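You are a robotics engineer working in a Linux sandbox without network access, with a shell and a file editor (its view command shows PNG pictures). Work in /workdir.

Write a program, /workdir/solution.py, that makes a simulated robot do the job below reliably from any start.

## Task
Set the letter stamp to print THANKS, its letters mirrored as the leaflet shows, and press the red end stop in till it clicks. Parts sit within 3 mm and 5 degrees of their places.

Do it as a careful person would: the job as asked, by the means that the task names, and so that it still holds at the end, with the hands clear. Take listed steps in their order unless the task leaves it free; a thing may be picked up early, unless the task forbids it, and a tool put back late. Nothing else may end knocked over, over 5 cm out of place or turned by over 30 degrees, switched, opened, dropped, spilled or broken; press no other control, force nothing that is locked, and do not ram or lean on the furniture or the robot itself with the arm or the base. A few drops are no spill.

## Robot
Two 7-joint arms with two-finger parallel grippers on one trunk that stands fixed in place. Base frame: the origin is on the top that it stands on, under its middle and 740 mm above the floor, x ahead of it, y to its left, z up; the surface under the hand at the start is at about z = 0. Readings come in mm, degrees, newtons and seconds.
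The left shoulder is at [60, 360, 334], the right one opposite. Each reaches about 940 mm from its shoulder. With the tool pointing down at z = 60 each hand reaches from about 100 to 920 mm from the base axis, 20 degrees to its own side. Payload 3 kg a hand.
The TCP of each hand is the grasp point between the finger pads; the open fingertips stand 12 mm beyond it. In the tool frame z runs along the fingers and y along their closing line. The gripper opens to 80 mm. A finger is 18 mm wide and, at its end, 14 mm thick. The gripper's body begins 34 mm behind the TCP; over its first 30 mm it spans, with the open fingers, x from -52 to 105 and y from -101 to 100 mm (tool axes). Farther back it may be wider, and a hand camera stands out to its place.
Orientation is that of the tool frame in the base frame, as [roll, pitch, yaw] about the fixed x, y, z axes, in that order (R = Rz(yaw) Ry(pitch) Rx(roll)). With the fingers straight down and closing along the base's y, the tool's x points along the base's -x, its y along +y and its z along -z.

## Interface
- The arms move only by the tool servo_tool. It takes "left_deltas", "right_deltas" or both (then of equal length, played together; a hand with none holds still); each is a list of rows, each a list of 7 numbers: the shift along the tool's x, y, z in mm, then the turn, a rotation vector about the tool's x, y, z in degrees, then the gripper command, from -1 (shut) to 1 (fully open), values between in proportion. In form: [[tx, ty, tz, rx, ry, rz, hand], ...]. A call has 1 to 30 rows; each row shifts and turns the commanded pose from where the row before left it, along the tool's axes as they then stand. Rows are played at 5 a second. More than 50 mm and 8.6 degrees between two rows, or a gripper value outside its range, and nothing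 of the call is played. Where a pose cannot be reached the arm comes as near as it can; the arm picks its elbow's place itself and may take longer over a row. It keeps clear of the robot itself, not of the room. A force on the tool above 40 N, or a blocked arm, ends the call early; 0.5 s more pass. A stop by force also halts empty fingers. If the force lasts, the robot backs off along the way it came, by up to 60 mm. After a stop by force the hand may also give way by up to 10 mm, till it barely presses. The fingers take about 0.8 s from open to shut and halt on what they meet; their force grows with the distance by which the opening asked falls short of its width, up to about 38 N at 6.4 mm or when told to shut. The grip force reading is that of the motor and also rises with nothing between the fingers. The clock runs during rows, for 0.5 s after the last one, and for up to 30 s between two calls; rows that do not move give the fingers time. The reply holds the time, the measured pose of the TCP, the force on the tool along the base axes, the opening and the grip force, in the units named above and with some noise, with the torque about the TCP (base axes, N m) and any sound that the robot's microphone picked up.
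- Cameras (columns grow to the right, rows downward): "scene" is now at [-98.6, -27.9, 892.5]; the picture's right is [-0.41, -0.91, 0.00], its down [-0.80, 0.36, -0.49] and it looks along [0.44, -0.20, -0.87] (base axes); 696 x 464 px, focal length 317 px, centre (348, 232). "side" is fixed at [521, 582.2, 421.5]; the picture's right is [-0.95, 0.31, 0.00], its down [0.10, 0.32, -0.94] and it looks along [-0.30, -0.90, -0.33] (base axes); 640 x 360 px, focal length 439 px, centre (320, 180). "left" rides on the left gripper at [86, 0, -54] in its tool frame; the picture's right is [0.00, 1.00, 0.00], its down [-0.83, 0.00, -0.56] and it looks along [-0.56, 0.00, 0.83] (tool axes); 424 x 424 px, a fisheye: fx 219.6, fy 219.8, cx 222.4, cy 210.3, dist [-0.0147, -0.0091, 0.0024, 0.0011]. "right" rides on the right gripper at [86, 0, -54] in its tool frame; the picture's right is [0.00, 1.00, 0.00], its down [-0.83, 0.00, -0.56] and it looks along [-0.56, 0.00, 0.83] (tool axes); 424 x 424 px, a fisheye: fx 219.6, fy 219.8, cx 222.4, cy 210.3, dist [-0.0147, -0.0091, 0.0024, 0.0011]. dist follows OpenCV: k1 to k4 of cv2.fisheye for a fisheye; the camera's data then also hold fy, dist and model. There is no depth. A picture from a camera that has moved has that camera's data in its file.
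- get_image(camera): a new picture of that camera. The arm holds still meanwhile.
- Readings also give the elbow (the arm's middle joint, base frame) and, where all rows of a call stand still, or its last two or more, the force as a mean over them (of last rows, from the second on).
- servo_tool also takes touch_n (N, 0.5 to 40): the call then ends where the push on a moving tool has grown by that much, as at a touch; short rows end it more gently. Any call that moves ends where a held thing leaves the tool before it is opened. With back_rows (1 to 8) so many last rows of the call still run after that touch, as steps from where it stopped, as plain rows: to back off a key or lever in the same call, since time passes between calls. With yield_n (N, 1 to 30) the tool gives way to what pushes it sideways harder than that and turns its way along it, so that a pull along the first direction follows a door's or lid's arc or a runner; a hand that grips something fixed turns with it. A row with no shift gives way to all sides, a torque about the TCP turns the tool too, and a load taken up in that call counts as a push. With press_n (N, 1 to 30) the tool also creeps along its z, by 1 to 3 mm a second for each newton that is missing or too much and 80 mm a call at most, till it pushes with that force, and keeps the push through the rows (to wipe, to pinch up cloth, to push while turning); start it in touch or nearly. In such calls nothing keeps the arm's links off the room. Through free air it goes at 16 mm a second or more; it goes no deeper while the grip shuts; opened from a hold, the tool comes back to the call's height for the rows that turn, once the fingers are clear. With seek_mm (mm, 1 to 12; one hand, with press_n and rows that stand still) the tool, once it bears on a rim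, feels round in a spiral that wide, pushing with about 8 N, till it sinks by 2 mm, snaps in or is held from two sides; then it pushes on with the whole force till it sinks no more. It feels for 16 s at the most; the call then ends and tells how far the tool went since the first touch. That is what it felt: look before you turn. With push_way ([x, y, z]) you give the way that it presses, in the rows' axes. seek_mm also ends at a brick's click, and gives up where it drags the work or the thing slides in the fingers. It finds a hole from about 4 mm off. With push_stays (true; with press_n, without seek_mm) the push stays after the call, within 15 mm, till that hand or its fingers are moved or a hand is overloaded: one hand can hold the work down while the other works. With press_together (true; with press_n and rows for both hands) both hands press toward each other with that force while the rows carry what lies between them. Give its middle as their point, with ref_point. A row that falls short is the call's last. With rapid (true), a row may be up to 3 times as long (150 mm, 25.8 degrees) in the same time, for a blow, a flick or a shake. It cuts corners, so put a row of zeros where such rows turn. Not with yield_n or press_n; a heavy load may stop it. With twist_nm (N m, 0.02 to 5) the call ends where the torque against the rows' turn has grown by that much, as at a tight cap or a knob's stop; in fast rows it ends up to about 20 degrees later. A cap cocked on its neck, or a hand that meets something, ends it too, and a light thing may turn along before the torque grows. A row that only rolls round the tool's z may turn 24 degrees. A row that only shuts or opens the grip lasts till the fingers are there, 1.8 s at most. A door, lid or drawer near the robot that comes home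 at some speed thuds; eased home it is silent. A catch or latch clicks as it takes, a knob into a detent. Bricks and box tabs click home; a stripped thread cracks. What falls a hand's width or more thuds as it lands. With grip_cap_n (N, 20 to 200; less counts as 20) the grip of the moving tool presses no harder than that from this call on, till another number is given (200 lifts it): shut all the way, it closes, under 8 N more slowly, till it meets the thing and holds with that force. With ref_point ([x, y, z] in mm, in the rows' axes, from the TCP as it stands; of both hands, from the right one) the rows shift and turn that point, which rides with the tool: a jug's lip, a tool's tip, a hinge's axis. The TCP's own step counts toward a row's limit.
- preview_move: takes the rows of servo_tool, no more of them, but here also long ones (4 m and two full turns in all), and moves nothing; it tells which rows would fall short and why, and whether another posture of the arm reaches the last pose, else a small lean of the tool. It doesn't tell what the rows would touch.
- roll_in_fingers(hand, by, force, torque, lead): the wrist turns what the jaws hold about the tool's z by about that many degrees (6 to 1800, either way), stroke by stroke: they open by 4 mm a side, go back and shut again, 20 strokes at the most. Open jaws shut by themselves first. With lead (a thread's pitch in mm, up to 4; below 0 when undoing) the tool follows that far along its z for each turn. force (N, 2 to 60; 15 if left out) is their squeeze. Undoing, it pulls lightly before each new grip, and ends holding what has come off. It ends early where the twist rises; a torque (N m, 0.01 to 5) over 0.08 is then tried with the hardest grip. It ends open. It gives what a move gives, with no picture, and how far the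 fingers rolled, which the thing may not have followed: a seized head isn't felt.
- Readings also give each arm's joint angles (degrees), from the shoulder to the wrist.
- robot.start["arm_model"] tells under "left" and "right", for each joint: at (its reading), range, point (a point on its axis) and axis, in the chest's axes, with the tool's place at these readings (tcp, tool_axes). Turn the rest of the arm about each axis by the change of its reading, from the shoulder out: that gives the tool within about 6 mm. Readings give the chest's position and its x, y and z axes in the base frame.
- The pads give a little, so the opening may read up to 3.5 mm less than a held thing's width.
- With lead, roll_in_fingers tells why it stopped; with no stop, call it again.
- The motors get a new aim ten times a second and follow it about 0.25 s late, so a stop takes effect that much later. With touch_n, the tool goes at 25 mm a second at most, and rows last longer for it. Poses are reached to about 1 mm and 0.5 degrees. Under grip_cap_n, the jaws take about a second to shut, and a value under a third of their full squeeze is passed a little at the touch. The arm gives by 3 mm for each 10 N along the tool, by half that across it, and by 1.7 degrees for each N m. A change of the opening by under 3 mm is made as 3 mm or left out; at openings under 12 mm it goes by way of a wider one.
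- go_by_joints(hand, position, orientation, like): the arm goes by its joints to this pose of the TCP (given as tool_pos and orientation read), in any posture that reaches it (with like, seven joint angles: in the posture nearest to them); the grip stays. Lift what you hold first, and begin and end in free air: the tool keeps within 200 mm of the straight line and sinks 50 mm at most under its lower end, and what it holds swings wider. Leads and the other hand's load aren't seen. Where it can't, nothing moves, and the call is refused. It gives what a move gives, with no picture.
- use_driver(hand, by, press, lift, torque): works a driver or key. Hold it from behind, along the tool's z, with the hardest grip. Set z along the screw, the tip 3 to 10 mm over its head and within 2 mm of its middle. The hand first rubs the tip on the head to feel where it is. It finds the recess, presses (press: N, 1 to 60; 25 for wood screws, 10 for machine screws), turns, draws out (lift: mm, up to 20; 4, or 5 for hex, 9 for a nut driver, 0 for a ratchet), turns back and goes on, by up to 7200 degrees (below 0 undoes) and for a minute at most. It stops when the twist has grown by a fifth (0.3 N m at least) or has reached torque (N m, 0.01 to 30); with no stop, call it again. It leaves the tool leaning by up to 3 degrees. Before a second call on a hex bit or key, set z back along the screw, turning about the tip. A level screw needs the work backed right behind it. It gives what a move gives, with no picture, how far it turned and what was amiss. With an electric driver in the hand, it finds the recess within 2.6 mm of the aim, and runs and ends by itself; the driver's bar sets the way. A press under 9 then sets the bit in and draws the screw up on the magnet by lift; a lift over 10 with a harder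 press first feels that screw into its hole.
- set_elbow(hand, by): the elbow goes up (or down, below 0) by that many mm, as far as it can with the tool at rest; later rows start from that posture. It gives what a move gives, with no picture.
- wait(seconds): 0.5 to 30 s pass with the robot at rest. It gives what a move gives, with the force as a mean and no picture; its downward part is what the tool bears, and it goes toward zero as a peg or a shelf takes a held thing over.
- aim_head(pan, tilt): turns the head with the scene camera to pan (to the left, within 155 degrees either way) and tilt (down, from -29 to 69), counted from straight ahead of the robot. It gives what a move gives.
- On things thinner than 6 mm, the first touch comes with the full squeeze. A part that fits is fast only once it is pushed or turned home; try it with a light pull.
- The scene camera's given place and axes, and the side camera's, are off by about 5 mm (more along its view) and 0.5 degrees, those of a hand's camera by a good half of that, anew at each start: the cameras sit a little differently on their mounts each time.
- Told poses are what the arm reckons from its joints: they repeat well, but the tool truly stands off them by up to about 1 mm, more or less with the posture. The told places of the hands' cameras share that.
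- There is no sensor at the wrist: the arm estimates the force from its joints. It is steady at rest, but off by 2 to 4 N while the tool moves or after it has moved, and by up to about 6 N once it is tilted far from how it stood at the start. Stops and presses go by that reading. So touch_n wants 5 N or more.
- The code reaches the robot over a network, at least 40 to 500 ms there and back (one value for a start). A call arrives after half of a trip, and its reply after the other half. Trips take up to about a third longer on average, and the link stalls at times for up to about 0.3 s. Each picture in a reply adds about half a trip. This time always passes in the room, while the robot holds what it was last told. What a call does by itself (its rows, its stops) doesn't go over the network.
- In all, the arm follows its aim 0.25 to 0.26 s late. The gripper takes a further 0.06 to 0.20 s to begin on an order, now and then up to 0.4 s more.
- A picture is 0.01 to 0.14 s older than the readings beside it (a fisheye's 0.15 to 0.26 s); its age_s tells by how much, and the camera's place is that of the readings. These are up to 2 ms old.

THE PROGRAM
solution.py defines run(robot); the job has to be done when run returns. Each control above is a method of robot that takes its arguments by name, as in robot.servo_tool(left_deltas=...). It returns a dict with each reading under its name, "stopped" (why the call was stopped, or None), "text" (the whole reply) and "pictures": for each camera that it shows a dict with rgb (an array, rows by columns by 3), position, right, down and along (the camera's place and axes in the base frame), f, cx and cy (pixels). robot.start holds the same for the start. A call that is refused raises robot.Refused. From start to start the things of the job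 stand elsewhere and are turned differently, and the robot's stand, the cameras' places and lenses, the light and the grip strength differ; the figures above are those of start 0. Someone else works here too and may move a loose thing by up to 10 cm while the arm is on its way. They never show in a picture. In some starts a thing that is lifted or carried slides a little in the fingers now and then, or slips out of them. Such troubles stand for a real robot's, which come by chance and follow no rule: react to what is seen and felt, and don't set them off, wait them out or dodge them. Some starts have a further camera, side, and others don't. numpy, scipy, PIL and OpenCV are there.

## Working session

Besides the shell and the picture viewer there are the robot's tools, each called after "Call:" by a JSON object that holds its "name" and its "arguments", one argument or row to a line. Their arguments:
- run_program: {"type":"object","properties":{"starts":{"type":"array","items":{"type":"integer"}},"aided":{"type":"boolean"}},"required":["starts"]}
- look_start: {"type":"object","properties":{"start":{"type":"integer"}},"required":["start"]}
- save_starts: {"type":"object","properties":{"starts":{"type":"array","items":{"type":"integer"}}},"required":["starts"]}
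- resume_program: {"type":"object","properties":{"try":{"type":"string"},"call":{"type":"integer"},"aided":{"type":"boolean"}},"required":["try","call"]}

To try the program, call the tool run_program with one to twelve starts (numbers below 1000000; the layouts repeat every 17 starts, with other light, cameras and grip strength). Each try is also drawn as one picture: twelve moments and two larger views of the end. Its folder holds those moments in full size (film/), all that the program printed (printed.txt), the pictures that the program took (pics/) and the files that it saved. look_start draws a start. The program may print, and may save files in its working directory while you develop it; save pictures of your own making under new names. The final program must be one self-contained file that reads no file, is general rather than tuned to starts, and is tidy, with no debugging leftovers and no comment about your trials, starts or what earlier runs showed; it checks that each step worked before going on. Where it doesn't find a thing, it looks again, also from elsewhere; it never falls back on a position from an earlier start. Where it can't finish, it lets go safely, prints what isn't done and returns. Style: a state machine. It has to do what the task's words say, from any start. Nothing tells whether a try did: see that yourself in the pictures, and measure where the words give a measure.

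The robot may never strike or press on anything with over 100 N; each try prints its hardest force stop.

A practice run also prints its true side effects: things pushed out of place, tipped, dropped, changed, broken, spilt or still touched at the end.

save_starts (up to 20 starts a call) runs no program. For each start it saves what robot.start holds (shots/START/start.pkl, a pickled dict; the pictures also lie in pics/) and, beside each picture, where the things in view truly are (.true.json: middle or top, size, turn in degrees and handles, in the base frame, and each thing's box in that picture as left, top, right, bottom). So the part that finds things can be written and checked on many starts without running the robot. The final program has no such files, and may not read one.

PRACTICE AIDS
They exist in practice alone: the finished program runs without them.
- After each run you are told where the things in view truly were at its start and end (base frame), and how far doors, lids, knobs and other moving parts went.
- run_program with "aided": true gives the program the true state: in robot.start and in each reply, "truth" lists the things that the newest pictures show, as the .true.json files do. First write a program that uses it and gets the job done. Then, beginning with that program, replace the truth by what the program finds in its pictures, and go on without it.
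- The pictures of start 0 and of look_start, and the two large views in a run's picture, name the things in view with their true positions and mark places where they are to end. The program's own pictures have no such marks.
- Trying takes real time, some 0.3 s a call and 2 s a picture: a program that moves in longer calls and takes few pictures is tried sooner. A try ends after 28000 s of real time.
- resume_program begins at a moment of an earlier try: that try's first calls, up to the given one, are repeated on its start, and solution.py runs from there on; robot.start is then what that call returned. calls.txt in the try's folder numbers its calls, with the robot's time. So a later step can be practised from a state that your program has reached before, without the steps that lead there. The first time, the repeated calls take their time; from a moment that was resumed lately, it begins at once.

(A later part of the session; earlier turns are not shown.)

```bash
cd /workdir && cat dev/build.sh && wc -l src/*.py && cat src/10_geometry.py src/20_kit.py src/30_robot.py
```

```text
#!/bin/sh
# build.sh [final]
cd /workdir
cat src/*.py > solution.py
[ "$1" = final ] || cat dev/hooks.py >> solution.py
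python3 -m py_compile solution.py && wc -l solution.py
  123 src/10_geometry.py
   84 src/20_kit.py
  243 src/30_robot.py
  142 src/40_view.py
  197 src/45_find.py
  104 src/50_arm.py
  128 src/60_scene.py
  193 src/70_plan.py
  364 src/80_job.py
 1578 total
"""Set the letter stamp to THANKS and press its end stop home.

Lengths are in mm, angles in degrees, and a pose is a 4 x 4 matrix in the base frame.
"""
import itertools
from collections import namedtuple
from enum import Enum, auto

import cv2
import numpy as np
from scipy.spatial.transform import Rotation


class Setback(Exception):
    """A step did not work out; the job may go on by looking and trying again."""


# ---------------------------------------------------------------- geometry

def shift(x=0.0, y=0.0, z=0.0):
    pose = np.eye(4)
    pose[:3, 3] = x, y, z
    return pose


def spin(vector):
    """The turn by a rotation vector."""
    pose = np.eye(4)
    pose[:3, :3] = cv2.Rodrigues(np.radians(np.asarray(vector, float)))[0]
    return pose


def turn(axis, angle):
    return spin(np.eye(3)["xyz".index(axis)] * angle)


def level(x, y, yaw, z=0.0):
    return shift(x, y, z) @ turn("z", yaw)


def downward(heading, tilt):
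    """Fingers down, the camera's side toward `heading` and raised by `tilt`."""
    return turn("z", heading) @ turn("x", 180) @ turn("y", tilt)


def inverse(pose):
    back = np.eye(4)
    back[:3, :3] = pose[:3, :3].T
    back[:3, 3] = -pose[:3, :3].T @ pose[:3, 3]
    return back


def carry(pose, points):
    return np.asarray(points, float) @ pose[:3, :3].T + pose[:3, 3]


def rotation_vector(pose):
    return Rotation.from_matrix(pose[:3, :3]).as_rotvec(degrees=True)


def heading_of(pose):
    return np.degrees(np.arctan2(pose[1, 0], pose[0, 0]))


def apart(a, b):
    """The distance and the angle between two poses."""
    step = inverse(a) @ b
    return np.linalg.norm(step[:3, 3]), np.linalg.norm(rotation_vector(step))


def between(a, b, share):
    turned = a @ spin(share * rotation_vector(inverse(a) @ b))
    turned[:3, 3] = a[:3, 3] + share * (b[:3, 3] - a[:3, 3])
    return turned


def unit(vectors):
    return vectors / (np.linalg.norm(vectors, axis=-1, keepdims=True) + 1e-12)


def lattice(*axes):
    return np.stack(np.meshgrid(*axes, indexing="ij"), -1).reshape(-1, len(axes)).astype(float)


def span(low, high, step):
    return np.linspace(low, high, int(np.ceil(abs(high - low) / step)) + 1)


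class Box:
    """A box given by its extents in `frame`, swollen by `pad` all round."""

    def __init__(self, x, y, z, frame=np.eye(4), pad=0.0):
        low, high = np.array([x, y, z], float).T
        self.pose = frame @ shift(*(low + high) / 2)
        self.back = inverse(self.pose)
        self.half = (high - low) / 2
        self.pad = pad

    def moved(self, pose, pad=None):
        extents = np.outer(self.half, [-1, 1])
        return Box(*extents, pose @ self.pose, self.pad if pad is None else pad)

    def corners(self):
        return carry(self.pose, lattice(*np.outer(self.half, [-1, 1])))

    def skin(self, step):
        points = lattice(*(span(-h, h, step) for h in self.half))
        return carry(self.pose, points[np.isclose(np.abs(points), self.half).any(1)])

    def distance(self, points):
        beyond = np.abs(carry(self.back, points)) - self.half
        outside = np.linalg.norm(np.maximum(beyond, 0), axis=-1)
        return outside + np.minimum(beyond.max(-1), 0) - self.pad

    def hides(self, eye, points):
        """Which points the box hides from `eye`."""
        start = carry(self.back, eye)
        way = carry(self.back, points) - start + 1e-9
        reach = (self.half + self.pad) * np.sign(way)
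        enter, leave = ((-reach - start) / way).max(-1), ((reach - start) / way).min(-1)
        return (enter < leave) & (enter < 1) & (leave > 0)


# ---------------------------------------------------------------- the kit

# The stamp's frame lies on the table under the holder's middle, x toward the end where the word
# begins and y toward the leaflet. A part's frame lies in the middle of its body, with the axes
# that the stamp's frame has once the part is set.
WORD = "THANKS"
STOP = "end stop"
WIDTHS = {"T": 20, "H": 24, "A": 26, "N": 25, "K": 22, "S": 19, "E": 18, "R": 28, STOP: 16}
HALF_DEPTH, HALF_HEIGHT = 13.0, 12.0
TYPE_FOOT, TYPE_FACE = 15.0, 17.0
RIM, SLOT_FLOOR, ROW_END, PEG_HOLE = 75.0, 64.0, 76.0, -68.0
HOLDER = Box((-84.3, 84.3), (-20.3, 20.3), (10, RIM))
CRADLE = [Box((-93, 93), (-29, 29), (0, 58)), Box((-107, 107), (-29, 29), (0, 4))]
PEG_PLATE = Box((-201, -149), (68, 102), (0, 14))
WORK_AREA = Box((-350, 370), (-370, 400), (-10, 200))
ROOM = [Box((378, 900), (-3000, 3000), (-500, 3000), pad=8),  # side wall
        Box((-3000, 3000), (412, 900), (-500, 3000), pad=8),  # front wall
        Box((318, 400), (-3000, -45), (175, 208), pad=10),  # window sill
        Box((-1200, -365), (-300, 412), (0, 40), pad=5),  # the neighbouring kit
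        Box((-720, -520), (140, 350), (0, 140), pad=10)]
SHEET = turn("x", 60)  # in the leaflet's frame, which lies in the middle of its lower edge
LEAFLET = [Box((-210, 210), (0, 305), (-40, 0), SHEET), Box((-210, 210), (60, 195), (0, 100))]

# The raised letters as they look from above: outlines anticlockwise, counters clockwise.
GLYPHS = {letter: [np.array(ring.split(), float).reshape(-1, 2) for ring in rings.split("/")]
          for letter, rings in {
    "T": "-7.6 10 -7.6 6.7 -1.8 6.7 -1.8 -10 1.8 -10 1.8 6.7 7.6 6.7 7.6 10",
    "H": """-9.3 10 -9.3 -10 -4.9 -10 -4.9 -1.5 4.9 -1.5 4.9 -10 9.3 -10 9.3 10 4.9 10 4.9 2
            -4.9 2 -4.9 10""",
    "A": """-2.5 10 -10.6 -10 -6 -10 -4.1 -4.9 4.1 -4.9 6 -10 10.6 -10 2.5 10 /
            0 6 2.8 -1.6 -2.8 -1.6""",
    "N": "-10 10 -10 -10 -4.6 -10 5.8 5.2 5.8 -10 10 -10 10 10 4.6 10 -5.8 -5.2 -5.8 10",
    "K": """-7.8 10 -0.9 1.6 -8.4 -10 -4.2 -10 1.9 -0.9 4.5 -2.6 4.5 -10 8.2 -10 8.2 10 4.5 10
            4.5 1.2 -3.6 10""",
    "S": """-2.5 9.7 -5.2 8.1 -6.3 5.2 -3.4 4.6 -2.4 6.3 0 7 2.2 6.5 3.1 4.7 1.8 2.7 -3.6 1 -5.8 -0.8
            -6.8 -3.4 -6.6 -5.9 -5.2 -8.2 -3.1 -9.5 0 -10 3.1 -9.5 5.8 -7.7 6.9 -4.7 3.8 -4.1
            2.5 -6.3 0 -7 -2.6 -6.3 -3.5 -4.4 -1.9 -2.1 3.5 -0.4 5.2 1 6.2 3.4 6.1 6.2 5.2 7.9
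            3.2 9.3 0.4 10""",
    "E": """-5.8 10 -5.8 6.8 3 6.8 3 1.8 -5.2 1.8 -5.2 -1.4 3 -1.4 3 -6.8 -6.2 -6.8 -6.2 -10
            6.2 -10 6.2 10""",
    "R": """-3.8 10 -7 9.2 -9.4 7.6 -10.6 5 -10.2 2.2 -8.6 0.1 -5.2 -1.6 -11.4 -10 -6 -10 -0.4 -2.4
            6.1 -2.4 6.1 -10 11 -10 11 10 / -5.2 4.5 -3.9 6.2 -1.8 6.8 6.1 6.8 6.1 0.8 -2.6 0.8
            -4.8 2.1""",
}.items()}


class Part:
    """A letter block or the end stop, and where it was last seen (None while unknown)."""

    def __init__(self, name):
        self.name, self.width = name, WIDTHS[name]
        self.title = name if name == STOP else f"letter {name}"
        self.pose = None
        self.seen_from = np.inf  # how far off the camera was
        half = self.width / 2
        self.body = Box((-half, half), (-HALF_DEPTH, HALF_DEPTH), (-HALF_HEIGHT, HALF_HEIGHT))
        if name == STOP:
            self.boxes = [self.body, Box((-3.7, 3.7), (-3.7, 3.7), (-22, -HALF_HEIGHT))]
            self.rests = [turn("y", 90), turn("x", 180), turn("x", 90)]
        else:
            self.boxes = [self.body, Box((1 - half, half - 1), (-12, 12), (HALF_HEIGHT, TYPE_FACE))]
            self.rests = [np.eye(4), turn("y", 90), turn("x", 90), turn("x", 180)]
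        self.corners = np.concatenate([box.corners() for box in self.boxes])
        self.bounds = Box(*zip(self.corners.min(0), self.corners.max(0)))
        self.twins = [np.eye(4)] + [turn("z", 180)] * (name in ("H", "N", STOP))

    def resting(self, pose, floor=0.0):
        """The pose, raised or lowered till the part touches a level floor."""
        return shift(z=floor - carry(pose, self.corners)[:, 2].min()) @ pose

    def turns_needed(self, pose):
        """How many quarter turns part a resting pose from one that the part can be set from."""
        axis = np.abs(pose[2, :3]).argmax()
        if self.name == STOP:
            return (0, 2, 1)[axis]
        return 1 - int(np.round(pose[2, 2]))

    def place(self):
        """Its pose in the finished stamp, in the stamp's frame."""
        before = WORD if self.name == STOP else WORD[:WORD.index(self.name)]
        x = ROW_END - sum(WIDTHS[letter] for letter in before) - self.width / 2
        return shift(x, 0, SLOT_FLOOR + HALF_HEIGHT)


# ---------------------------------------------------------------- the robot's shape

SIDES = ("left", "right")
SHOULDER = {"left": np.array([60.0, 360, 334]), "right": np.array([60.0, -360, 334])}
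LINKS = ((0, 0, 0), (0, -90, 0), (0, 90, 316), (82.5, 90, 0), (-82.5, -90, 384), (0, 90, 0),
         (88, 90, 207))  # offset, twist and length of each link
JOINT_SIGN = {"left": np.array([-1, 1, -1, -1, -1, -1, -1]),
              "right": np.array([1, 1, 1, -1, 1, -1, 1])}
JOINT_ZERO = np.array([0, 0, 0, 0, 0, 180, 180])
JOINT_LOW = np.array([-164, -99, -164, 6, -164, -33, -209])
JOINT_HIGH = np.array([164, 99, 164, 174, 164, 179, 119])
PARKED = np.array([0.0, -30, 0, 95, 0, 100, 0])

# Balls that enclose the arm: link, centre in the link's frame, radius.
BALLS = np.array([
    (0, 0, -30, -50, 60), (0, 0, -72, 0, 62),
    (1, 0, 0, 72, 62), (1, 0, -50, 32, 62), (1, 0, -105, 0, 62), (1, 0, -160, 0, 60),
    (2, 0, 0, -100, 60), (2, 25, 18, -58, 60), (2, 55, 35, -25, 60), (2, 82, 55, 0, 60),
    (3, 0, 0, 55, 60), (3, -30, 30, 35, 60), (3, -65, 60, 15, 60), (3, -82, 100, 0, 60),
    (4, 0, 0, -235, 60), (4, 0, 18, -190, 58), (4, 0, 55, -145, 45), (4, 0, 80, -105, 38),
    (4, 0, 88, -60, 42), (4, 0, 82, 0, 54), (4, 0, 42, 0, 54),
    (5, 0, 0, 8, 54), (5, 45, 8, 0, 52), (5, 88, 0, 0, 48), (5, 88, 55, 0, 48),
    (6, 0, 0, -172, 47), (6, 0, 0, -142, 47), (6, 0, 68, -138, 30), (6, 0, -68, -138, 30),
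    (6, 0, 70, -72, 38), (6, 0, -70, -72, 38), (6, 0, 0, -72, 45), (6, 91, 0, -63, 20),
    (6, 0, 0, -10, 25)], float)
UPPER_ARM, FOREARM, HAND = slice(0, 10), slice(10, 29), slice(29, None)

HAND_BODY = [Box((-22, 22), (-101, 101), (-55, -34)), Box((-31, 31), (-101, 101), (-117, -55)),
             Box((-52, -31), (-18, 18), (-83, -43)),
             Box((-13, 13), (-13, 13), (-13, 13), shift(91, 0, -64) @ turn("y", -34))]
HAND_SKIN = np.concatenate([box.skin(12) for box in HAND_BODY])
CAMERA_MOUNT = shift(86, 0, -54) @ turn("y", -34.3) @ turn("z", 90)
PAD_CORNERS = lattice((-9, 9), [0], (-4, 12))
PAD_MIDDLE = PAD_CORNERS.mean(0)


def fingers(gap):
    pieces = ((9, (0, 14), (-4, 12)), (10, (8, 20), (-14, -4)), (11, (14, 27), (-34, -14)))
    return [Box((-wide, wide), sorted(way * (gap / 2 + np.array(thick))), long)
            for way in (-1, 1) for wide, thick, long in pieces]


def hand_points(gap, load=()):
    """Points all over the hand, and over the boxes that it holds, in the tool frame."""
    return np.concatenate([HAND_SKIN] + [box.skin(7) for box in [*fingers(gap), *load]])


def link_pose(index, angle):
    offset, twist, length = LINKS[index]
    pose = np.tile(np.eye(4), np.shape(angle) + (1, 1))
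    pose[..., 0, 0] = pose[..., 1, 1] = np.cos(angle)
    pose[..., 1, 0] = np.sin(angle)
    pose[..., 0, 1] = -np.sin(angle)
    pose[..., 2, 3] = length
    return shift(offset) @ turn("x", twist) @ pose


def link_frames(side, joints):
    """The poses of the seven links; the last is that of the tool."""
    angles = np.radians(np.asarray(joints) * JOINT_SIGN[side] + JOINT_ZERO)
    frames = [shift(*SHOULDER[side])]
    for index in range(7):
        frames.append(frames[-1] @ link_pose(index, angles[..., index]))
    return np.stack(frames[1:], -3)


def arm_balls(side, joints):
    """Centre and radius of each ball; the left arm is the mirror image of the right."""
    link = BALLS[:, 0].astype(int)
    centres = BALLS[:, 1:4].copy()
    if side == "left":
        centres[np.arange(len(link)), 1 + link % 2] *= -1
    frames = link_frames(side, joints)[..., link, :3, :]
    centres = np.einsum("...bij,bj->...bi", frames[..., :3], centres) + frames[..., 3]
    return np.insert(centres, 3, BALLS[:, 4], axis=-1)


def postures(side, tool, spare=6.0):
    """Joint angles that put the tool at a pose, `spare` degrees inside the joints' ranges."""
    roll = np.radians(np.arange(JOINT_LOW[6], JOINT_HIGH[6], 2.0) * JOINT_SIGN[side][6] + 180)
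    wrist = shift(*-SHOULDER[side]) @ tool @ np.linalg.inv(link_pose(6, roll))
    axes, reach = wrist[:, :3, :3], wrist[:, :3, 3]
    upper, lower = np.hypot(316, 82.5), np.hypot(384, 82.5)
    zero, found = np.zeros_like(roll), []

    def seen_from(frame, vector):
        return np.einsum("nji,nj->ni", frame[:, :3, :3], vector)

    with np.errstate(invalid="ignore"):
        elbow = (np.arccos((upper ** 2 + lower ** 2 - (reach ** 2).sum(1)) / (2 * upper * lower))
                 - np.pi - np.arctan2(82.5, 316) - np.arctan2(82.5, 384))
        straight = link_pose(2, zero) @ link_pose(3, elbow) @ link_pose(4, zero)
        wanted, given = seen_from(straight, straight[:, :3, 3]), seen_from(axes, reach)
        opening = np.arccos(wanted[:, 2] / np.hypot(given[:, 0], given[:, 1]))
        for way, flip in itertools.product((1, -1), repeat=2):
            bend = np.arctan2(given[:, 0], given[:, 1]) + way * opening
            forearm = axes @ link_pose(5, bend)[:, :3, :3].transpose(0, 2, 1)
            got = seen_from(forearm, reach)
            twist = np.arctan2(wanted[:, 1], wanted[:, 0]) - np.arctan2(got[:, 1], got[:, 0])
            below = (link_pose(3, elbow) @ link_pose(4, twist))[:, :3, :3]
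            top = forearm @ below.transpose(0, 2, 1)
            found.append(np.stack([np.arctan2(flip * top[:, 1, 2], flip * top[:, 0, 2]),
                                   flip * np.arccos(np.clip(top[:, 2, 2], -1, 1)),
                                   np.arctan2(flip * top[:, 2, 1], -flip * top[:, 2, 0]),
                                   elbow, twist, bend, roll], 1))
        middle = (JOINT_LOW + JOINT_HIGH) / 2
        joints = (np.degrees(np.concatenate(found)) - JOINT_ZERO) * JOINT_SIGN[side]
        joints = (joints - middle + 180) % 360 - 180 + middle
    inside = (joints > JOINT_LOW + spare) & (joints < JOINT_HIGH - spare)
    return joints[inside.all(1) & (joints[:, 3] > 42)]


def robot_stand():
    """The parts of the robot that stay put: the arms' feet and the camera's mast."""
    boxes = [Box((0, 0), (0, 0), (-50, 30), pad=58), Box((-115, 85), (-30, 30), (80, 108), pad=6),
             Box((-20, 20), (-20, 20), (0, 850), shift(z=100) @ turn("y", -11.5), pad=10),
             Box((-160, -60), (-70, 70), (840, 940), pad=20)]
    for x, y, z in SHOULDER.values():
        boxes += [Box((x - 90, x), (y, y), (0, 70), pad=84), Box((x, x), (y, y), (0, z), pad=68),
                  Box((x - 150, x + 45), (y - 95, y + 95), (0, 15), pad=4)]
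    return boxes


class Space:
    """Tells where one arm is free to be."""

    LINK_MARGIN = 8.0
    PATH_MARGIN = 15.0

    def __init__(self, side, boxes, other_joints):
        self.side = side
        self.other_arm = arm_balls(SIDES[side == "left"], other_joints) + [0, 0, 0, 15]
        self.boxes = list(boxes)
        self.all_boxes = self.boxes + robot_stand()

    def hand_room(self, tools, points):
        """How far points of the hand stay from all that stands on the table, for each pose."""
        tools = np.asarray(tools).reshape(-1, 4, 4)
        middle = (points.min(0) + points.max(0)) / 2
        radius = np.linalg.norm(points - middle, axis=1).max()
        centres = tools[:, :3, :3] @ middle + tools[:, :3, 3]
        placed = points @ tools[:, :3, :3].transpose(0, 2, 1) + tools[:, None, :3, 3]
        room = np.full(len(tools), 30.0)
        for box in self.all_boxes:
            near = box.distance(centres) - radius < room
            if near.any():
                room[near] = np.minimum(room[near], box.distance(placed[near]).min(1))
        return room

    def arm_room(self, joints):
        """How far the links stay from everything and from each other, for each posture."""
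        balls = arm_balls(self.side, joints)

        def gaps(a, b):
            length = np.linalg.norm(a[..., :, None, :3] - b[..., None, :, :3], axis=-1)
            return (length - a[..., :, None, 3] - b[..., None, :, 3]).min((-1, -2))

        room = [gaps(balls, self.other_arm), gaps(balls[:, 19:], balls[:, :6]),
                gaps(balls[:, HAND], balls[:, :17]), (balls[..., 2] - balls[..., 3])[:, FOREARM].min(1)]
        for links, boxes in ((UPPER_ARM, self.boxes), (FOREARM, self.all_boxes)):
            own = balls[:, links]
            room += [(box.distance(own[..., :3]) - own[..., 3]).min(1) for box in boxes]
        return np.min(room, 0) - self.LINK_MARGIN

    def room(self, joints, points):
        tools = link_frames(self.side, joints)[:, 6]
        height = (tools[:, 2, :3] @ points.T).min(1) + tools[:, 2, 3]
        return np.min([self.arm_room(joints), self.hand_room(tools, points), height], 0)

    def posture(self, tools, near):
        """The best posture for the first tool pose from which the others can be reached too.

        Returns the posture and its cost, or None.
        """
        options = cost = None
        for tool in tools:
            joints = postures(self.side, tool)
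            if len(joints):
                room = self.arm_room(joints)
                spare = np.minimum(joints - JOINT_LOW, JOINT_HIGH - joints)
                strain = (np.maximum(25 - spare, 0) ** 2).sum(1) / 5 + 2 * np.maximum(25 - room, 0)
                joints, strain = joints[room > 0], strain[room > 0]
            if not len(joints):
                return None
            if options is None:
                options, last = joints, joints
                cost = strain + 0.5 * np.linalg.norm(joints - near, axis=1)
                cost += 0.4 * np.abs(joints[:, [0, 2, 4]]).sum(1)
            else:
                change = np.linalg.norm(last[:, None] - joints, axis=2)
                nearest = change.argmin(1)
                cost = cost + np.where(change.min(1) < 40, strain[nearest], np.inf)
                last = joints[nearest]
        best = cost.argmin()
        return (options[best], cost[best]) if np.isfinite(cost[best]) else None

    def route(self, start, goal, points):
        """Postures from start to goal with free straight joint moves between them, or None."""
        ends = np.array([start, goal])
        at_ends = self.room(ends, points)

        def free(a, b):
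            steps = np.linspace(a, b, int(np.abs(b - a) @ [8, 8, 6, 6, 3, 3, 1.5] / 14) + 2)
            away = np.linalg.norm(steps[:, None] - ends, axis=2)
            needed = np.minimum(self.PATH_MARGIN, (at_ends - 1.5 + 0.3 * away).min(1))
            return all((self.room(steps[k::4], points) >= needed[k::4]).all()
                       for k in range(min(4, len(steps))))

        if free(start, goal):
            return [goal]
        path = self._search(start, goal, free)
        if path is None:
            return None
        short = [0]
        while short[-1] < len(path) - 1:
            here = short[-1]
            short.append(next(k for k in range(len(path) - 1, here, -1)
                              if k == here + 1 or free(path[here], path[k])))
        return [path[k] for k in short[1:]]

    @staticmethod
    def _search(start, goal, free):
        """Grow a tree of postures from each end, toward ever bolder detours, till they meet."""
        random = np.random.default_rng(0)
        trees = [[[start]], [[goal]]]
        for attempt in range(600):
            grown, other = trees[attempt % 2], trees[1 - attempt % 2]
            aim = start + random.random() * (goal - start) + [0, -12, 0, 0, 0, 0, 0]
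            aim = np.clip(aim + random.normal(0, attempt / 6, 7), JOINT_LOW + 6, JOINT_HIGH - 6)
            branch = min(grown, key=lambda chain: np.linalg.norm(chain[-1] - aim))
            if attempt % 4 > 1:
                aim = branch[-1] + unit(aim - branch[-1] + random.normal(0, 15, 7)) * 15
                aim = np.clip(aim, JOINT_LOW + 6, JOINT_HIGH - 6)
            if not free(branch[-1], aim):
                continue
            grown.append(branch + [aim])
            meeting = min(other, key=lambda chain: np.linalg.norm(chain[-1] - aim))
            if free(aim, meeting[-1]):
                path = grown[-1] + meeting[::-1]
                return path[::-1] if attempt % 2 else path
        return None
```

```bash
cd /workdir && cat src/40_view.py src/45_find.py
```

```text
# ---------------------------------------------------------------- pictures

# What grows across an edge, as weights on the logarithms of red, green and blue.
LIGHTER, LESS_RED, ANYTHING = (1.0, 0.0, 0.0), (-1.0, 1.5, -0.5), (0.0, 0.0, 0.0)


def outline(corners, normal, contrast, step, closed=True):
    """Samples of an edge that runs anticlockwise about `normal`, with the inside on its left.

    Each holds a point, the edge's direction, the way out and the contrast in going out.
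    """
    corners = np.asarray(corners, float)
    rows = []
    for a, b in list(zip(corners, np.roll(corners, -1, 0)))[:None if closed else -1]:
        count = max(1, int(np.linalg.norm(b - a) / step))
        along = unit(b - a)
        rows += [(a + (b - a) * (k + 0.5) / count, along, np.cross(along, normal), contrast)
                 for k in range(count)]
    return np.array(rows)


def silhouette(box, eye, contrast):
    """Samples of the edges that bound a box as seen from `eye`."""
    eye, rows = carry(box.back, eye), []
    for first, second in itertools.combinations(np.concatenate([np.eye(3), -np.eye(3)]), 2):
        along = np.cross(first, second)
        facing = [normal @ eye > np.abs(normal) @ box.half for normal in (first, second)]
        if along.any() and facing[0] != facing[1]:
            reach = np.abs(along) @ box.half - 1.5
            rows += [((first + second) * box.half + t * along, along, first + second, contrast)
                     for t in span(-reach, reach, 1.5)]
    return carry_edges(box.pose, np.array(rows).reshape(-1, 4, 3))


def carry_edges(pose, edges):
    moved = edges.copy()
    moved[:, :3] = edges[:, :3] @ pose[:3, :3].T
    moved[:, 0] += pose[:3, 3]
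    return moved


class View:
    """A picture from a hand's camera, with the camera's pose and the boxes of the hand in it."""

    def __init__(self, picture, camera, screens=()):
        self.camera, self.screens = camera, list(screens)
        self.eye = camera[:3, 3]
        self.focal = np.array([picture["f"], picture["fy"]])
        self.centre = np.array([picture["cx"], picture["cy"]])
        self.bend = picture["dist"]
        rgb = cv2.GaussianBlur(np.asarray(picture["rgb"], np.float32), (0, 0), 0.6)
        self.size = np.array(rgb.shape[1::-1])
        # The gripper's white body fills the foot of the picture and tells the colour cast.
        white = np.median(rgb[-52:-28, 160:-140], (0, 1)) + 1
        self.rgb = rgb * (white.mean() / white)
        red, green, blue = cv2.split(cv2.GaussianBlur(np.log(self.rgb + 10), (0, 0), 0.6))
        self.light = self.rgb[..., 0].copy()
        self.warm = np.clip((red - blue - 0.06) / 0.12, 0, 1)
        self.brown = np.clip((red - green - 0.12) / 0.1, 0, 1)
        self.crimson = np.clip((red - green - 1.5 * (green - blue) - 0.14) / 0.2, 0, 1)

    def pixels(self, points):
        local = (np.asarray(points, float) - self.eye) @ self.camera[:3, :3]
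        off_axis = np.linalg.norm(local[..., :2], axis=-1, keepdims=True) + 1e-9
        angle = np.arctan2(off_axis, local[..., 2:])
        angle = angle * np.polyval([*self.bend[::-1], 1], np.minimum(angle, 1.5) ** 2)
        return local[..., :2] * angle / off_axis * self.focal + self.centre

    def shows(self, points, boxes=()):
        """Which points lie in the picture, hidden neither by the hand nor by `boxes`."""
        pixels = self.pixels(points)
        seen = ((pixels > 4) & (pixels < self.size - 5)).all(-1)
        seen &= np.linalg.norm(pixels - self.centre, axis=-1) < 0.97 * self.focal[0]
        for box in [*self.screens, *boxes]:
            seen &= ~box.hides(self.eye, points)
        return seen

    def sample(self, pixels, image=None):
        image = self.rgb if image is None else image
        rows = np.asarray(pixels, np.float32).reshape(-1, pixels.shape[-2], 2)
        values = cv2.remap(image, rows, None, cv2.INTER_LINEAR, borderMode=cv2.BORDER_REPLICATE)
        return values.reshape(pixels.shape[:-1] + image.shape[2:])

    def find_edges(self, pose, edges, reach):
        """Search across each edge sample: where the edge lies, its normal and its strength."""
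        points = carry(pose, edges[:, 0])
        pixels = self.pixels(points)
        along, out = (self.pixels(points + 0.2 * edges[:, k] @ pose[:3, :3].T) - pixels
                      for k in (1, 2))
        along = unit(along)
        normal = unit(out - along * (out * along).sum(1, keepdims=True))
        steps = np.arange(-reach - 1, reach + 1.1, 0.5)
        line = pixels[:, None] + steps[:, None] * normal[:, None]
        colours = np.mean([self.sample(line + k * along[:, None]) for k in (-0.8, 0, 0.8)], 0)
        slope = np.linalg.norm(colours[:, 2:] - colours[:, :-2], axis=2)
        logs = np.einsum("nsc,nc->ns", np.log(colours + 8), edges[:, 3])
        fitting = np.clip((logs[:, 2:] - logs[:, :-2]) / 0.03, 0, 1)
        fitting[~edges[:, 3].any(1)] = 1
        merit = np.sqrt(slope) * fitting * np.exp(-0.5 * (steps[1:-1] / reach) ** 2)
        merit[:, 1:-1] *= (slope[:, 1:-1] >= slope[:, :-2]) & (slope[:, 1:-1] >= slope[:, 2:])
        peak = merit[:, 1:-1].argmax(1) + 1
        index = np.arange(len(peak))
        before, top, after = (slope[index, peak + k] for k in (-1, 0, 1))
        fine = 0.25 * (after - before) / np.maximum(2 * top - before - after, 1e-3)
        offset = steps[peak + 1] + np.clip(fine, -0.5, 0.5)
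        strength = np.clip(top / 15, 0, 1) * fitting[index, peak] * (merit[index, peak] > 0)
        return pixels + offset[:, None] * normal, normal, strength

    def fit(self, pose, edges, slack, reaches=(4, 2.5, 1.5)):
        """Move a pose, along and about its own axes, till its edges lie on the picture's.

        `slack` tells how far it may be off in each of the six. Returns the pose and the share
        of the edges that agree.
        """
        if len(edges) < 8:
            return pose, 0.0
        free = np.flatnonzero(slack)
        basis = np.diag(np.asarray(slack, float))[free]
        amounts = np.zeros(len(free))

        def moved(amounts):
            step = amounts @ basis
            return pose @ shift(*step[:3]) @ spin(step[3:])

        def misses(amounts):
            return ((self.pixels(carry(moved(amounts), edges[:, 0])) - found) * normal).sum(1)

        for reach in reaches:
            found, normal, strength = self.find_edges(moved(amounts), edges, reach)
            miss = misses(amounts)
            slopes = np.stack([(misses(amounts + 0.01 * axis) - miss) / 0.01
                               for axis in np.eye(len(free))], 1)
            change = np.zeros(len(free))
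            for tolerance in np.geomspace(reach, max(0.5, reach / 4), 6):
                weight = strength / (1 + ((miss + slopes @ change) / tolerance) ** 2)
                weighed = slopes.T * weight
                change = -np.linalg.solve(weighed @ slopes + np.eye(len(free)),
                                          weighed @ miss + amounts)
            amounts = amounts + change
        return moved(amounts), float(np.mean((np.abs(misses(amounts)) < 1) & (strength > 0.25)))


# ---------------------------------------------------------------- finding things

def find_mount(picture, gap):
    """Where the camera sits on the hand, from where it sees the dark pads on the white fingers."""
    edges = []
    for way in (1, -1):
        inner, outer = way * (gap / 2 + 2.5), way * (gap / 2 + 9.27)
        corners = [(9, inner, 9.27), (9, outer, 9.27), (9, outer, -4.66), (-10.1, outer, -4.66),
                   (-10.1, inner, -4.66)]
        edges += [outline(corners[:3][::-way], (1, 0, 0), LIGHTER, 1.0, closed=False),
                  outline(corners[2:][::-way], (0, 0, -1), LIGHTER, 1.0, closed=False)]
    edges = carry_edges(inverse(CAMERA_MOUNT), np.concatenate(edges))
    error, share = View(picture, np.eye(4)).fit(np.eye(4), edges, (3, 3, 5, 0.1, 0.1, 0.3),
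                                                (10, 7, 4, 2, 1.5))
    return CAMERA_MOUNT @ inverse(error), share


def find_pattern(views, tint, inside, outside, area, yaws, cell=4.0):
    """The level pose at which the points `inside` have a tint and those `outside` have not.

    Returns the pose, within the x and y ranges of `area`, and a score of up to 1.
    """
    margin = int(np.linalg.norm(outside[:, :2], axis=1).max() / cell) + 2
    xs, ys = (np.arange(low - margin * cell, high + margin * cell, cell) for low, high in area)
    layers = {}
    for z in {*inside[:, 2], *outside[:, 2]}:
        points = lattice(xs, ys, [z]).reshape(len(xs), len(ys), 3)
        seen = np.array([view.shows(points) for view in views])
        tints = np.array([view.sample(view.pixels(points), tint(view)) for view in views])
        layers[z] = ((tints - 0.5) * seen).sum(0) / np.maximum(seen.sum(0), 1)

    def mean_at(points, yaw):
        total = 0
        for (i, j, _), z in zip(np.round(carry(turn("z", yaw), points) / cell).astype(int),
                                points[:, 2]):
            total = total + layers[z][margin + i:i - margin, margin + j:j - margin]
        return total / len(points)

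    scores = np.array([mean_at(inside, yaw) - mean_at(outside, yaw) for yaw in yaws])
    k, i, j = np.unravel_index(cv2.GaussianBlur(scores, (3, 3), 0).argmax(), scores.shape)
    return level(xs[margin + i], ys[margin + j], yaws[k]), scores[k, i, j]


def fit_holder(view, stamp, slack, reaches, blockers=()):
    """Fit the stamp's frame to the outline of the holder's rim; also tells how well it agrees."""
    edges = outline(HOLDER.corners()[[1, 5, 7, 3]], (0, 0, 1), LESS_RED, 2.5)
    placed = carry_edges(stamp, edges)
    averted = ((view.eye - placed[:, 0]) * placed[:, 2]).sum(1) < 0
    seen = view.shows(placed[:, 0], blockers)
    return view.fit(stamp, edges[averted & seen], slack, reaches)


def find_holder(views, area):
    """The stamp's frame, roughly and but for a half turn, with a score."""
    inside = lattice(span(-80, 80, 10), (-16, 0, 16), [RIM])
    outside = np.concatenate([lattice(span(-80, 80, 16), (-30, 30), [RIM]),
                              lattice((-93, 93), span(-16, 16, 6), [RIM])])
    return find_pattern(views, lambda view: view.brown, inside, outside, area, np.arange(0, 180, 5))


def orient_holder(view, stamp):
    """Of the frame and its half turn, the one that has the dark peg hole where it belongs."""
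    def brightness(pose):
        spots = lattice(PEG_HOLE + span(-3, 3, 1), span(-3, 3, 1), [SLOT_FLOOR])
        return np.percentile(view.sample(view.pixels(carry(pose, spots)), view.light), 25)

    return min(stamp, stamp @ turn("z", 180), key=brightness)


def find_leaflet(views, stamp):
    """The leaflet's frame, from the two brown pictures along its lower edge, with a score."""
    inside = np.concatenate([lattice(span(16, 188, 14), (34, 50, 66), [0]),
                             lattice(span(-172, -24, 14), (50, 66), [0]),
                             lattice(span(-80, -24, 14), [34], [0])])
    outside = np.concatenate([lattice(span(10, 190, 15), (18, 82), [0]),
                              lattice(span(-180, -130, 12), [18], [0]),
                              lattice((-194, -187, -8, 2, 200, 206), (34, 50, 66), [0])])
    corners = carry(stamp, lattice((-260, 260), (70, 320), [0]))[:, :2]
    return find_pattern(views, lambda view: view.warm, carry(SHEET, inside), carry(SHEET, outside),
                        list(zip(corners.min(0), corners.max(0))),
                        heading_of(stamp) + np.arange(-35, 35.1, 1.25))


def find_spots(view, stamp, blockers, cell=3.0):
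    """Middles of the wooden or red patches on the table below the camera."""
    reach = 1.25 * view.eye[2]
    steps = np.arange(-reach, reach, cell)
    points = lattice(view.eye[0] + steps, view.eye[1] + steps, [HALF_HEIGHT])
    points = points.reshape(len(steps), len(steps), 3)
    tint = view.sample(view.pixels(points), view.warm)
    warm = tint > 0
    tint[warm] *= (view.shows(farther(view.eye, points[warm]), blockers)
                   & (WORK_AREA.moved(stamp).distance(points[warm]) < 0))
    tint = cv2.GaussianBlur(cv2.morphologyEx(tint, cv2.MORPH_CLOSE, np.ones((3, 3))), (0, 0), 2.6)
    spots = points[(tint == cv2.dilate(tint, np.ones((9, 9)))) & (tint > 0.3)]
    return spots[np.linalg.norm(spots[:, :2] - view.eye[:2], axis=1) < reach - 25]


def farther(eye, points):
    """Where the lines of sight through some points meet the table."""
    return eye + (points - eye) * (eye[2] / np.maximum(eye[2] - points[..., 2:], 1))


GLYPH_SCALE, GLYPH_MIDDLE = 8, 160
GLYPH_MAPS = {letter: cv2.fillPoly(np.zeros((2 * GLYPH_MIDDLE + 1,) * 2, np.uint8),
                                   [np.int32(np.round(ring * GLYPH_SCALE + GLYPH_MIDDLE))
                                    for ring in rings], 1) for letter, rings in GLYPHS.items()}


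def draw_face(part, eye, points):
    """How light a block's face is along lines of sight, and which of them meet the face."""
    rays = points - eye
    dark = np.zeros(len(points), bool)
    for z in (TYPE_FACE, (TYPE_FACE + TYPE_FOOT) / 2, TYPE_FOOT):
        hits = eye[:2] + rays[:, :2] * (z - eye[2]) / np.minimum(rays[:, 2:], -1e-3)
        cells = np.clip(hits * GLYPH_SCALE + GLYPH_MIDDLE + 0.5, 0, 2 * GLYPH_MIDDLE).astype(int)
        dark |= GLYPH_MAPS[part.name][cells[:, 1], cells[:, 0]] > 0
    return ~dark, dark | (np.abs(hits) < part.body.half[:2] - 1.2).all(1)


def draw_shape(part, eye, points):
    """Which lines of sight meet a part; all of them count."""
    beyond = eye + 2 * (points - eye)
    return np.any([box.hides(eye, beyond) for box in part.boxes], 0), np.ones(len(points), bool)


Match = namedtuple("Match", "score part pose")


def recognise(view, guesses, shifts, blockers=(), by_face=True):
    """Compare the picture with drawings of parts in poses near one another, each at many shifts.

    A block is told by its face or by its shape, the stop by its shape. Returns the best match
    for each guess, best first; the score is the correlation.
    """
    is_stop = guesses[0][0].name == STOP
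    by_face = by_face and not is_stop
    image, draw = ((view.light, draw_face) if by_face else
                   (view.crimson if is_stop else view.warm, draw_shape))
    middle = np.mean([carry(pose, (0, 0, TYPE_FOOT * by_face)) for _, pose in guesses], 0)
    way = unit(middle - view.eye)
    right = unit(np.cross(view.camera[:3, 1], way))
    steps = np.linspace(-1, 1, 41) * (18 if by_face else 27)
    grid = middle + lattice(steps, steps) @ [right, np.cross(way, right)]
    values = view.sample(view.pixels(grid + shifts[:, None]), image)
    values -= values.mean(1, keepdims=True)
    seen = view.shows(grid, blockers) if by_face else view.shows(farther(view.eye, grid), blockers)
    blur = 1.1 * np.linalg.norm(middle - view.eye) / view.focal[0] / (steps[1] - steps[0])
    drawings, masks, shares = [], [], []
    for part, pose in guesses:
        back = inverse(pose)
        drawing, mask = draw(part, carry(back, view.eye), carry(back, grid))
        shares.append(seen[mask if by_face else drawing].sum() / max(60, (mask if by_face else drawing).sum()))
        drawing = cv2.GaussianBlur(np.float32(drawing).reshape(41, 41), (0, 0), blur).ravel()
        mask = mask & seen
        drawings.append((drawing - drawing[mask].sum() / max(1, mask.sum())) * mask)
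        masks.append(mask)
    drawings, masks = np.float32(drawings).T, np.float32(masks).T
    spread = values ** 2 @ masks - (values @ masks) ** 2 / np.maximum(masks.sum(0), 1)
    scores = values @ drawings / np.sqrt(np.maximum(spread, 0) * (drawings ** 2).sum(0) + 1)
    scores *= np.clip(np.array(shares) / 0.75, 0, 1)
    matches = [Match(float(column.max()), part, shift(*shifts[column.argmax()]) @ pose)
               for (part, pose), column in zip(guesses, scores.T)]
    return sorted(matches, key=lambda match: -match.score)


def part_edges(part, eye):
    """The edges that a part shows to an eye, which is given in its own frame."""
    if part.name == STOP:
        edges = silhouette(part.body, eye, LESS_RED)
        beside = edges[:, 0] + edges[:, 2]
        return edges[~part.boxes[1].moved(np.eye(4), 1.0).hides(eye, 2 * beside - eye)]
    edges = silhouette(part.body, eye, ANYTHING)
    if eye[2] < 2 * TYPE_FACE:
        return edges
    rings = [outline(np.insert(ring, 2, TYPE_FACE, 1), (0, 0, 1), LIGHTER, 1.2)
             for ring in GLYPHS[part.name]]
    letter = np.concatenate(rings)
    letter[((eye - letter[:, 0]) * letter[:, 2]).sum(1) > 0, 0, 2] = TYPE_FOOT
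    clear = draw_face(part, eye, letter[:, 0] + 1.2 * letter[:, 2])[0]
    return np.concatenate([letter[clear], edges[edges[:, 0, 2] < HALF_HEIGHT - 1]])


def refine(view, match, axes, slack, blockers=(), by_face=True):
    """Fit a match to the picture's edges, moving it along and about `axes` by `slack`."""
    part, pose = match.part, match.pose
    pivot = axes.copy()
    pivot[:3, 3] = pose[:3, 3]
    edges = carry_edges(pose, part_edges(part, carry(inverse(pose), view.eye)))
    edges = edges[view.shows(edges[:, 0], blockers)]
    pixel = np.linalg.norm(pose[:3, 3] - view.eye) / view.focal[0]
    reach = np.clip(1.6 / pixel, 1.5, 3.5)
    fitted, _ = view.fit(pivot, carry_edges(inverse(pivot), edges), slack, (reach, 2, 1.5, 1.5))
    pose = fitted @ inverse(pivot) @ pose
    return recognise(view, [(part, pose)], np.zeros((1, 3)), blockers, by_face)[0]
```

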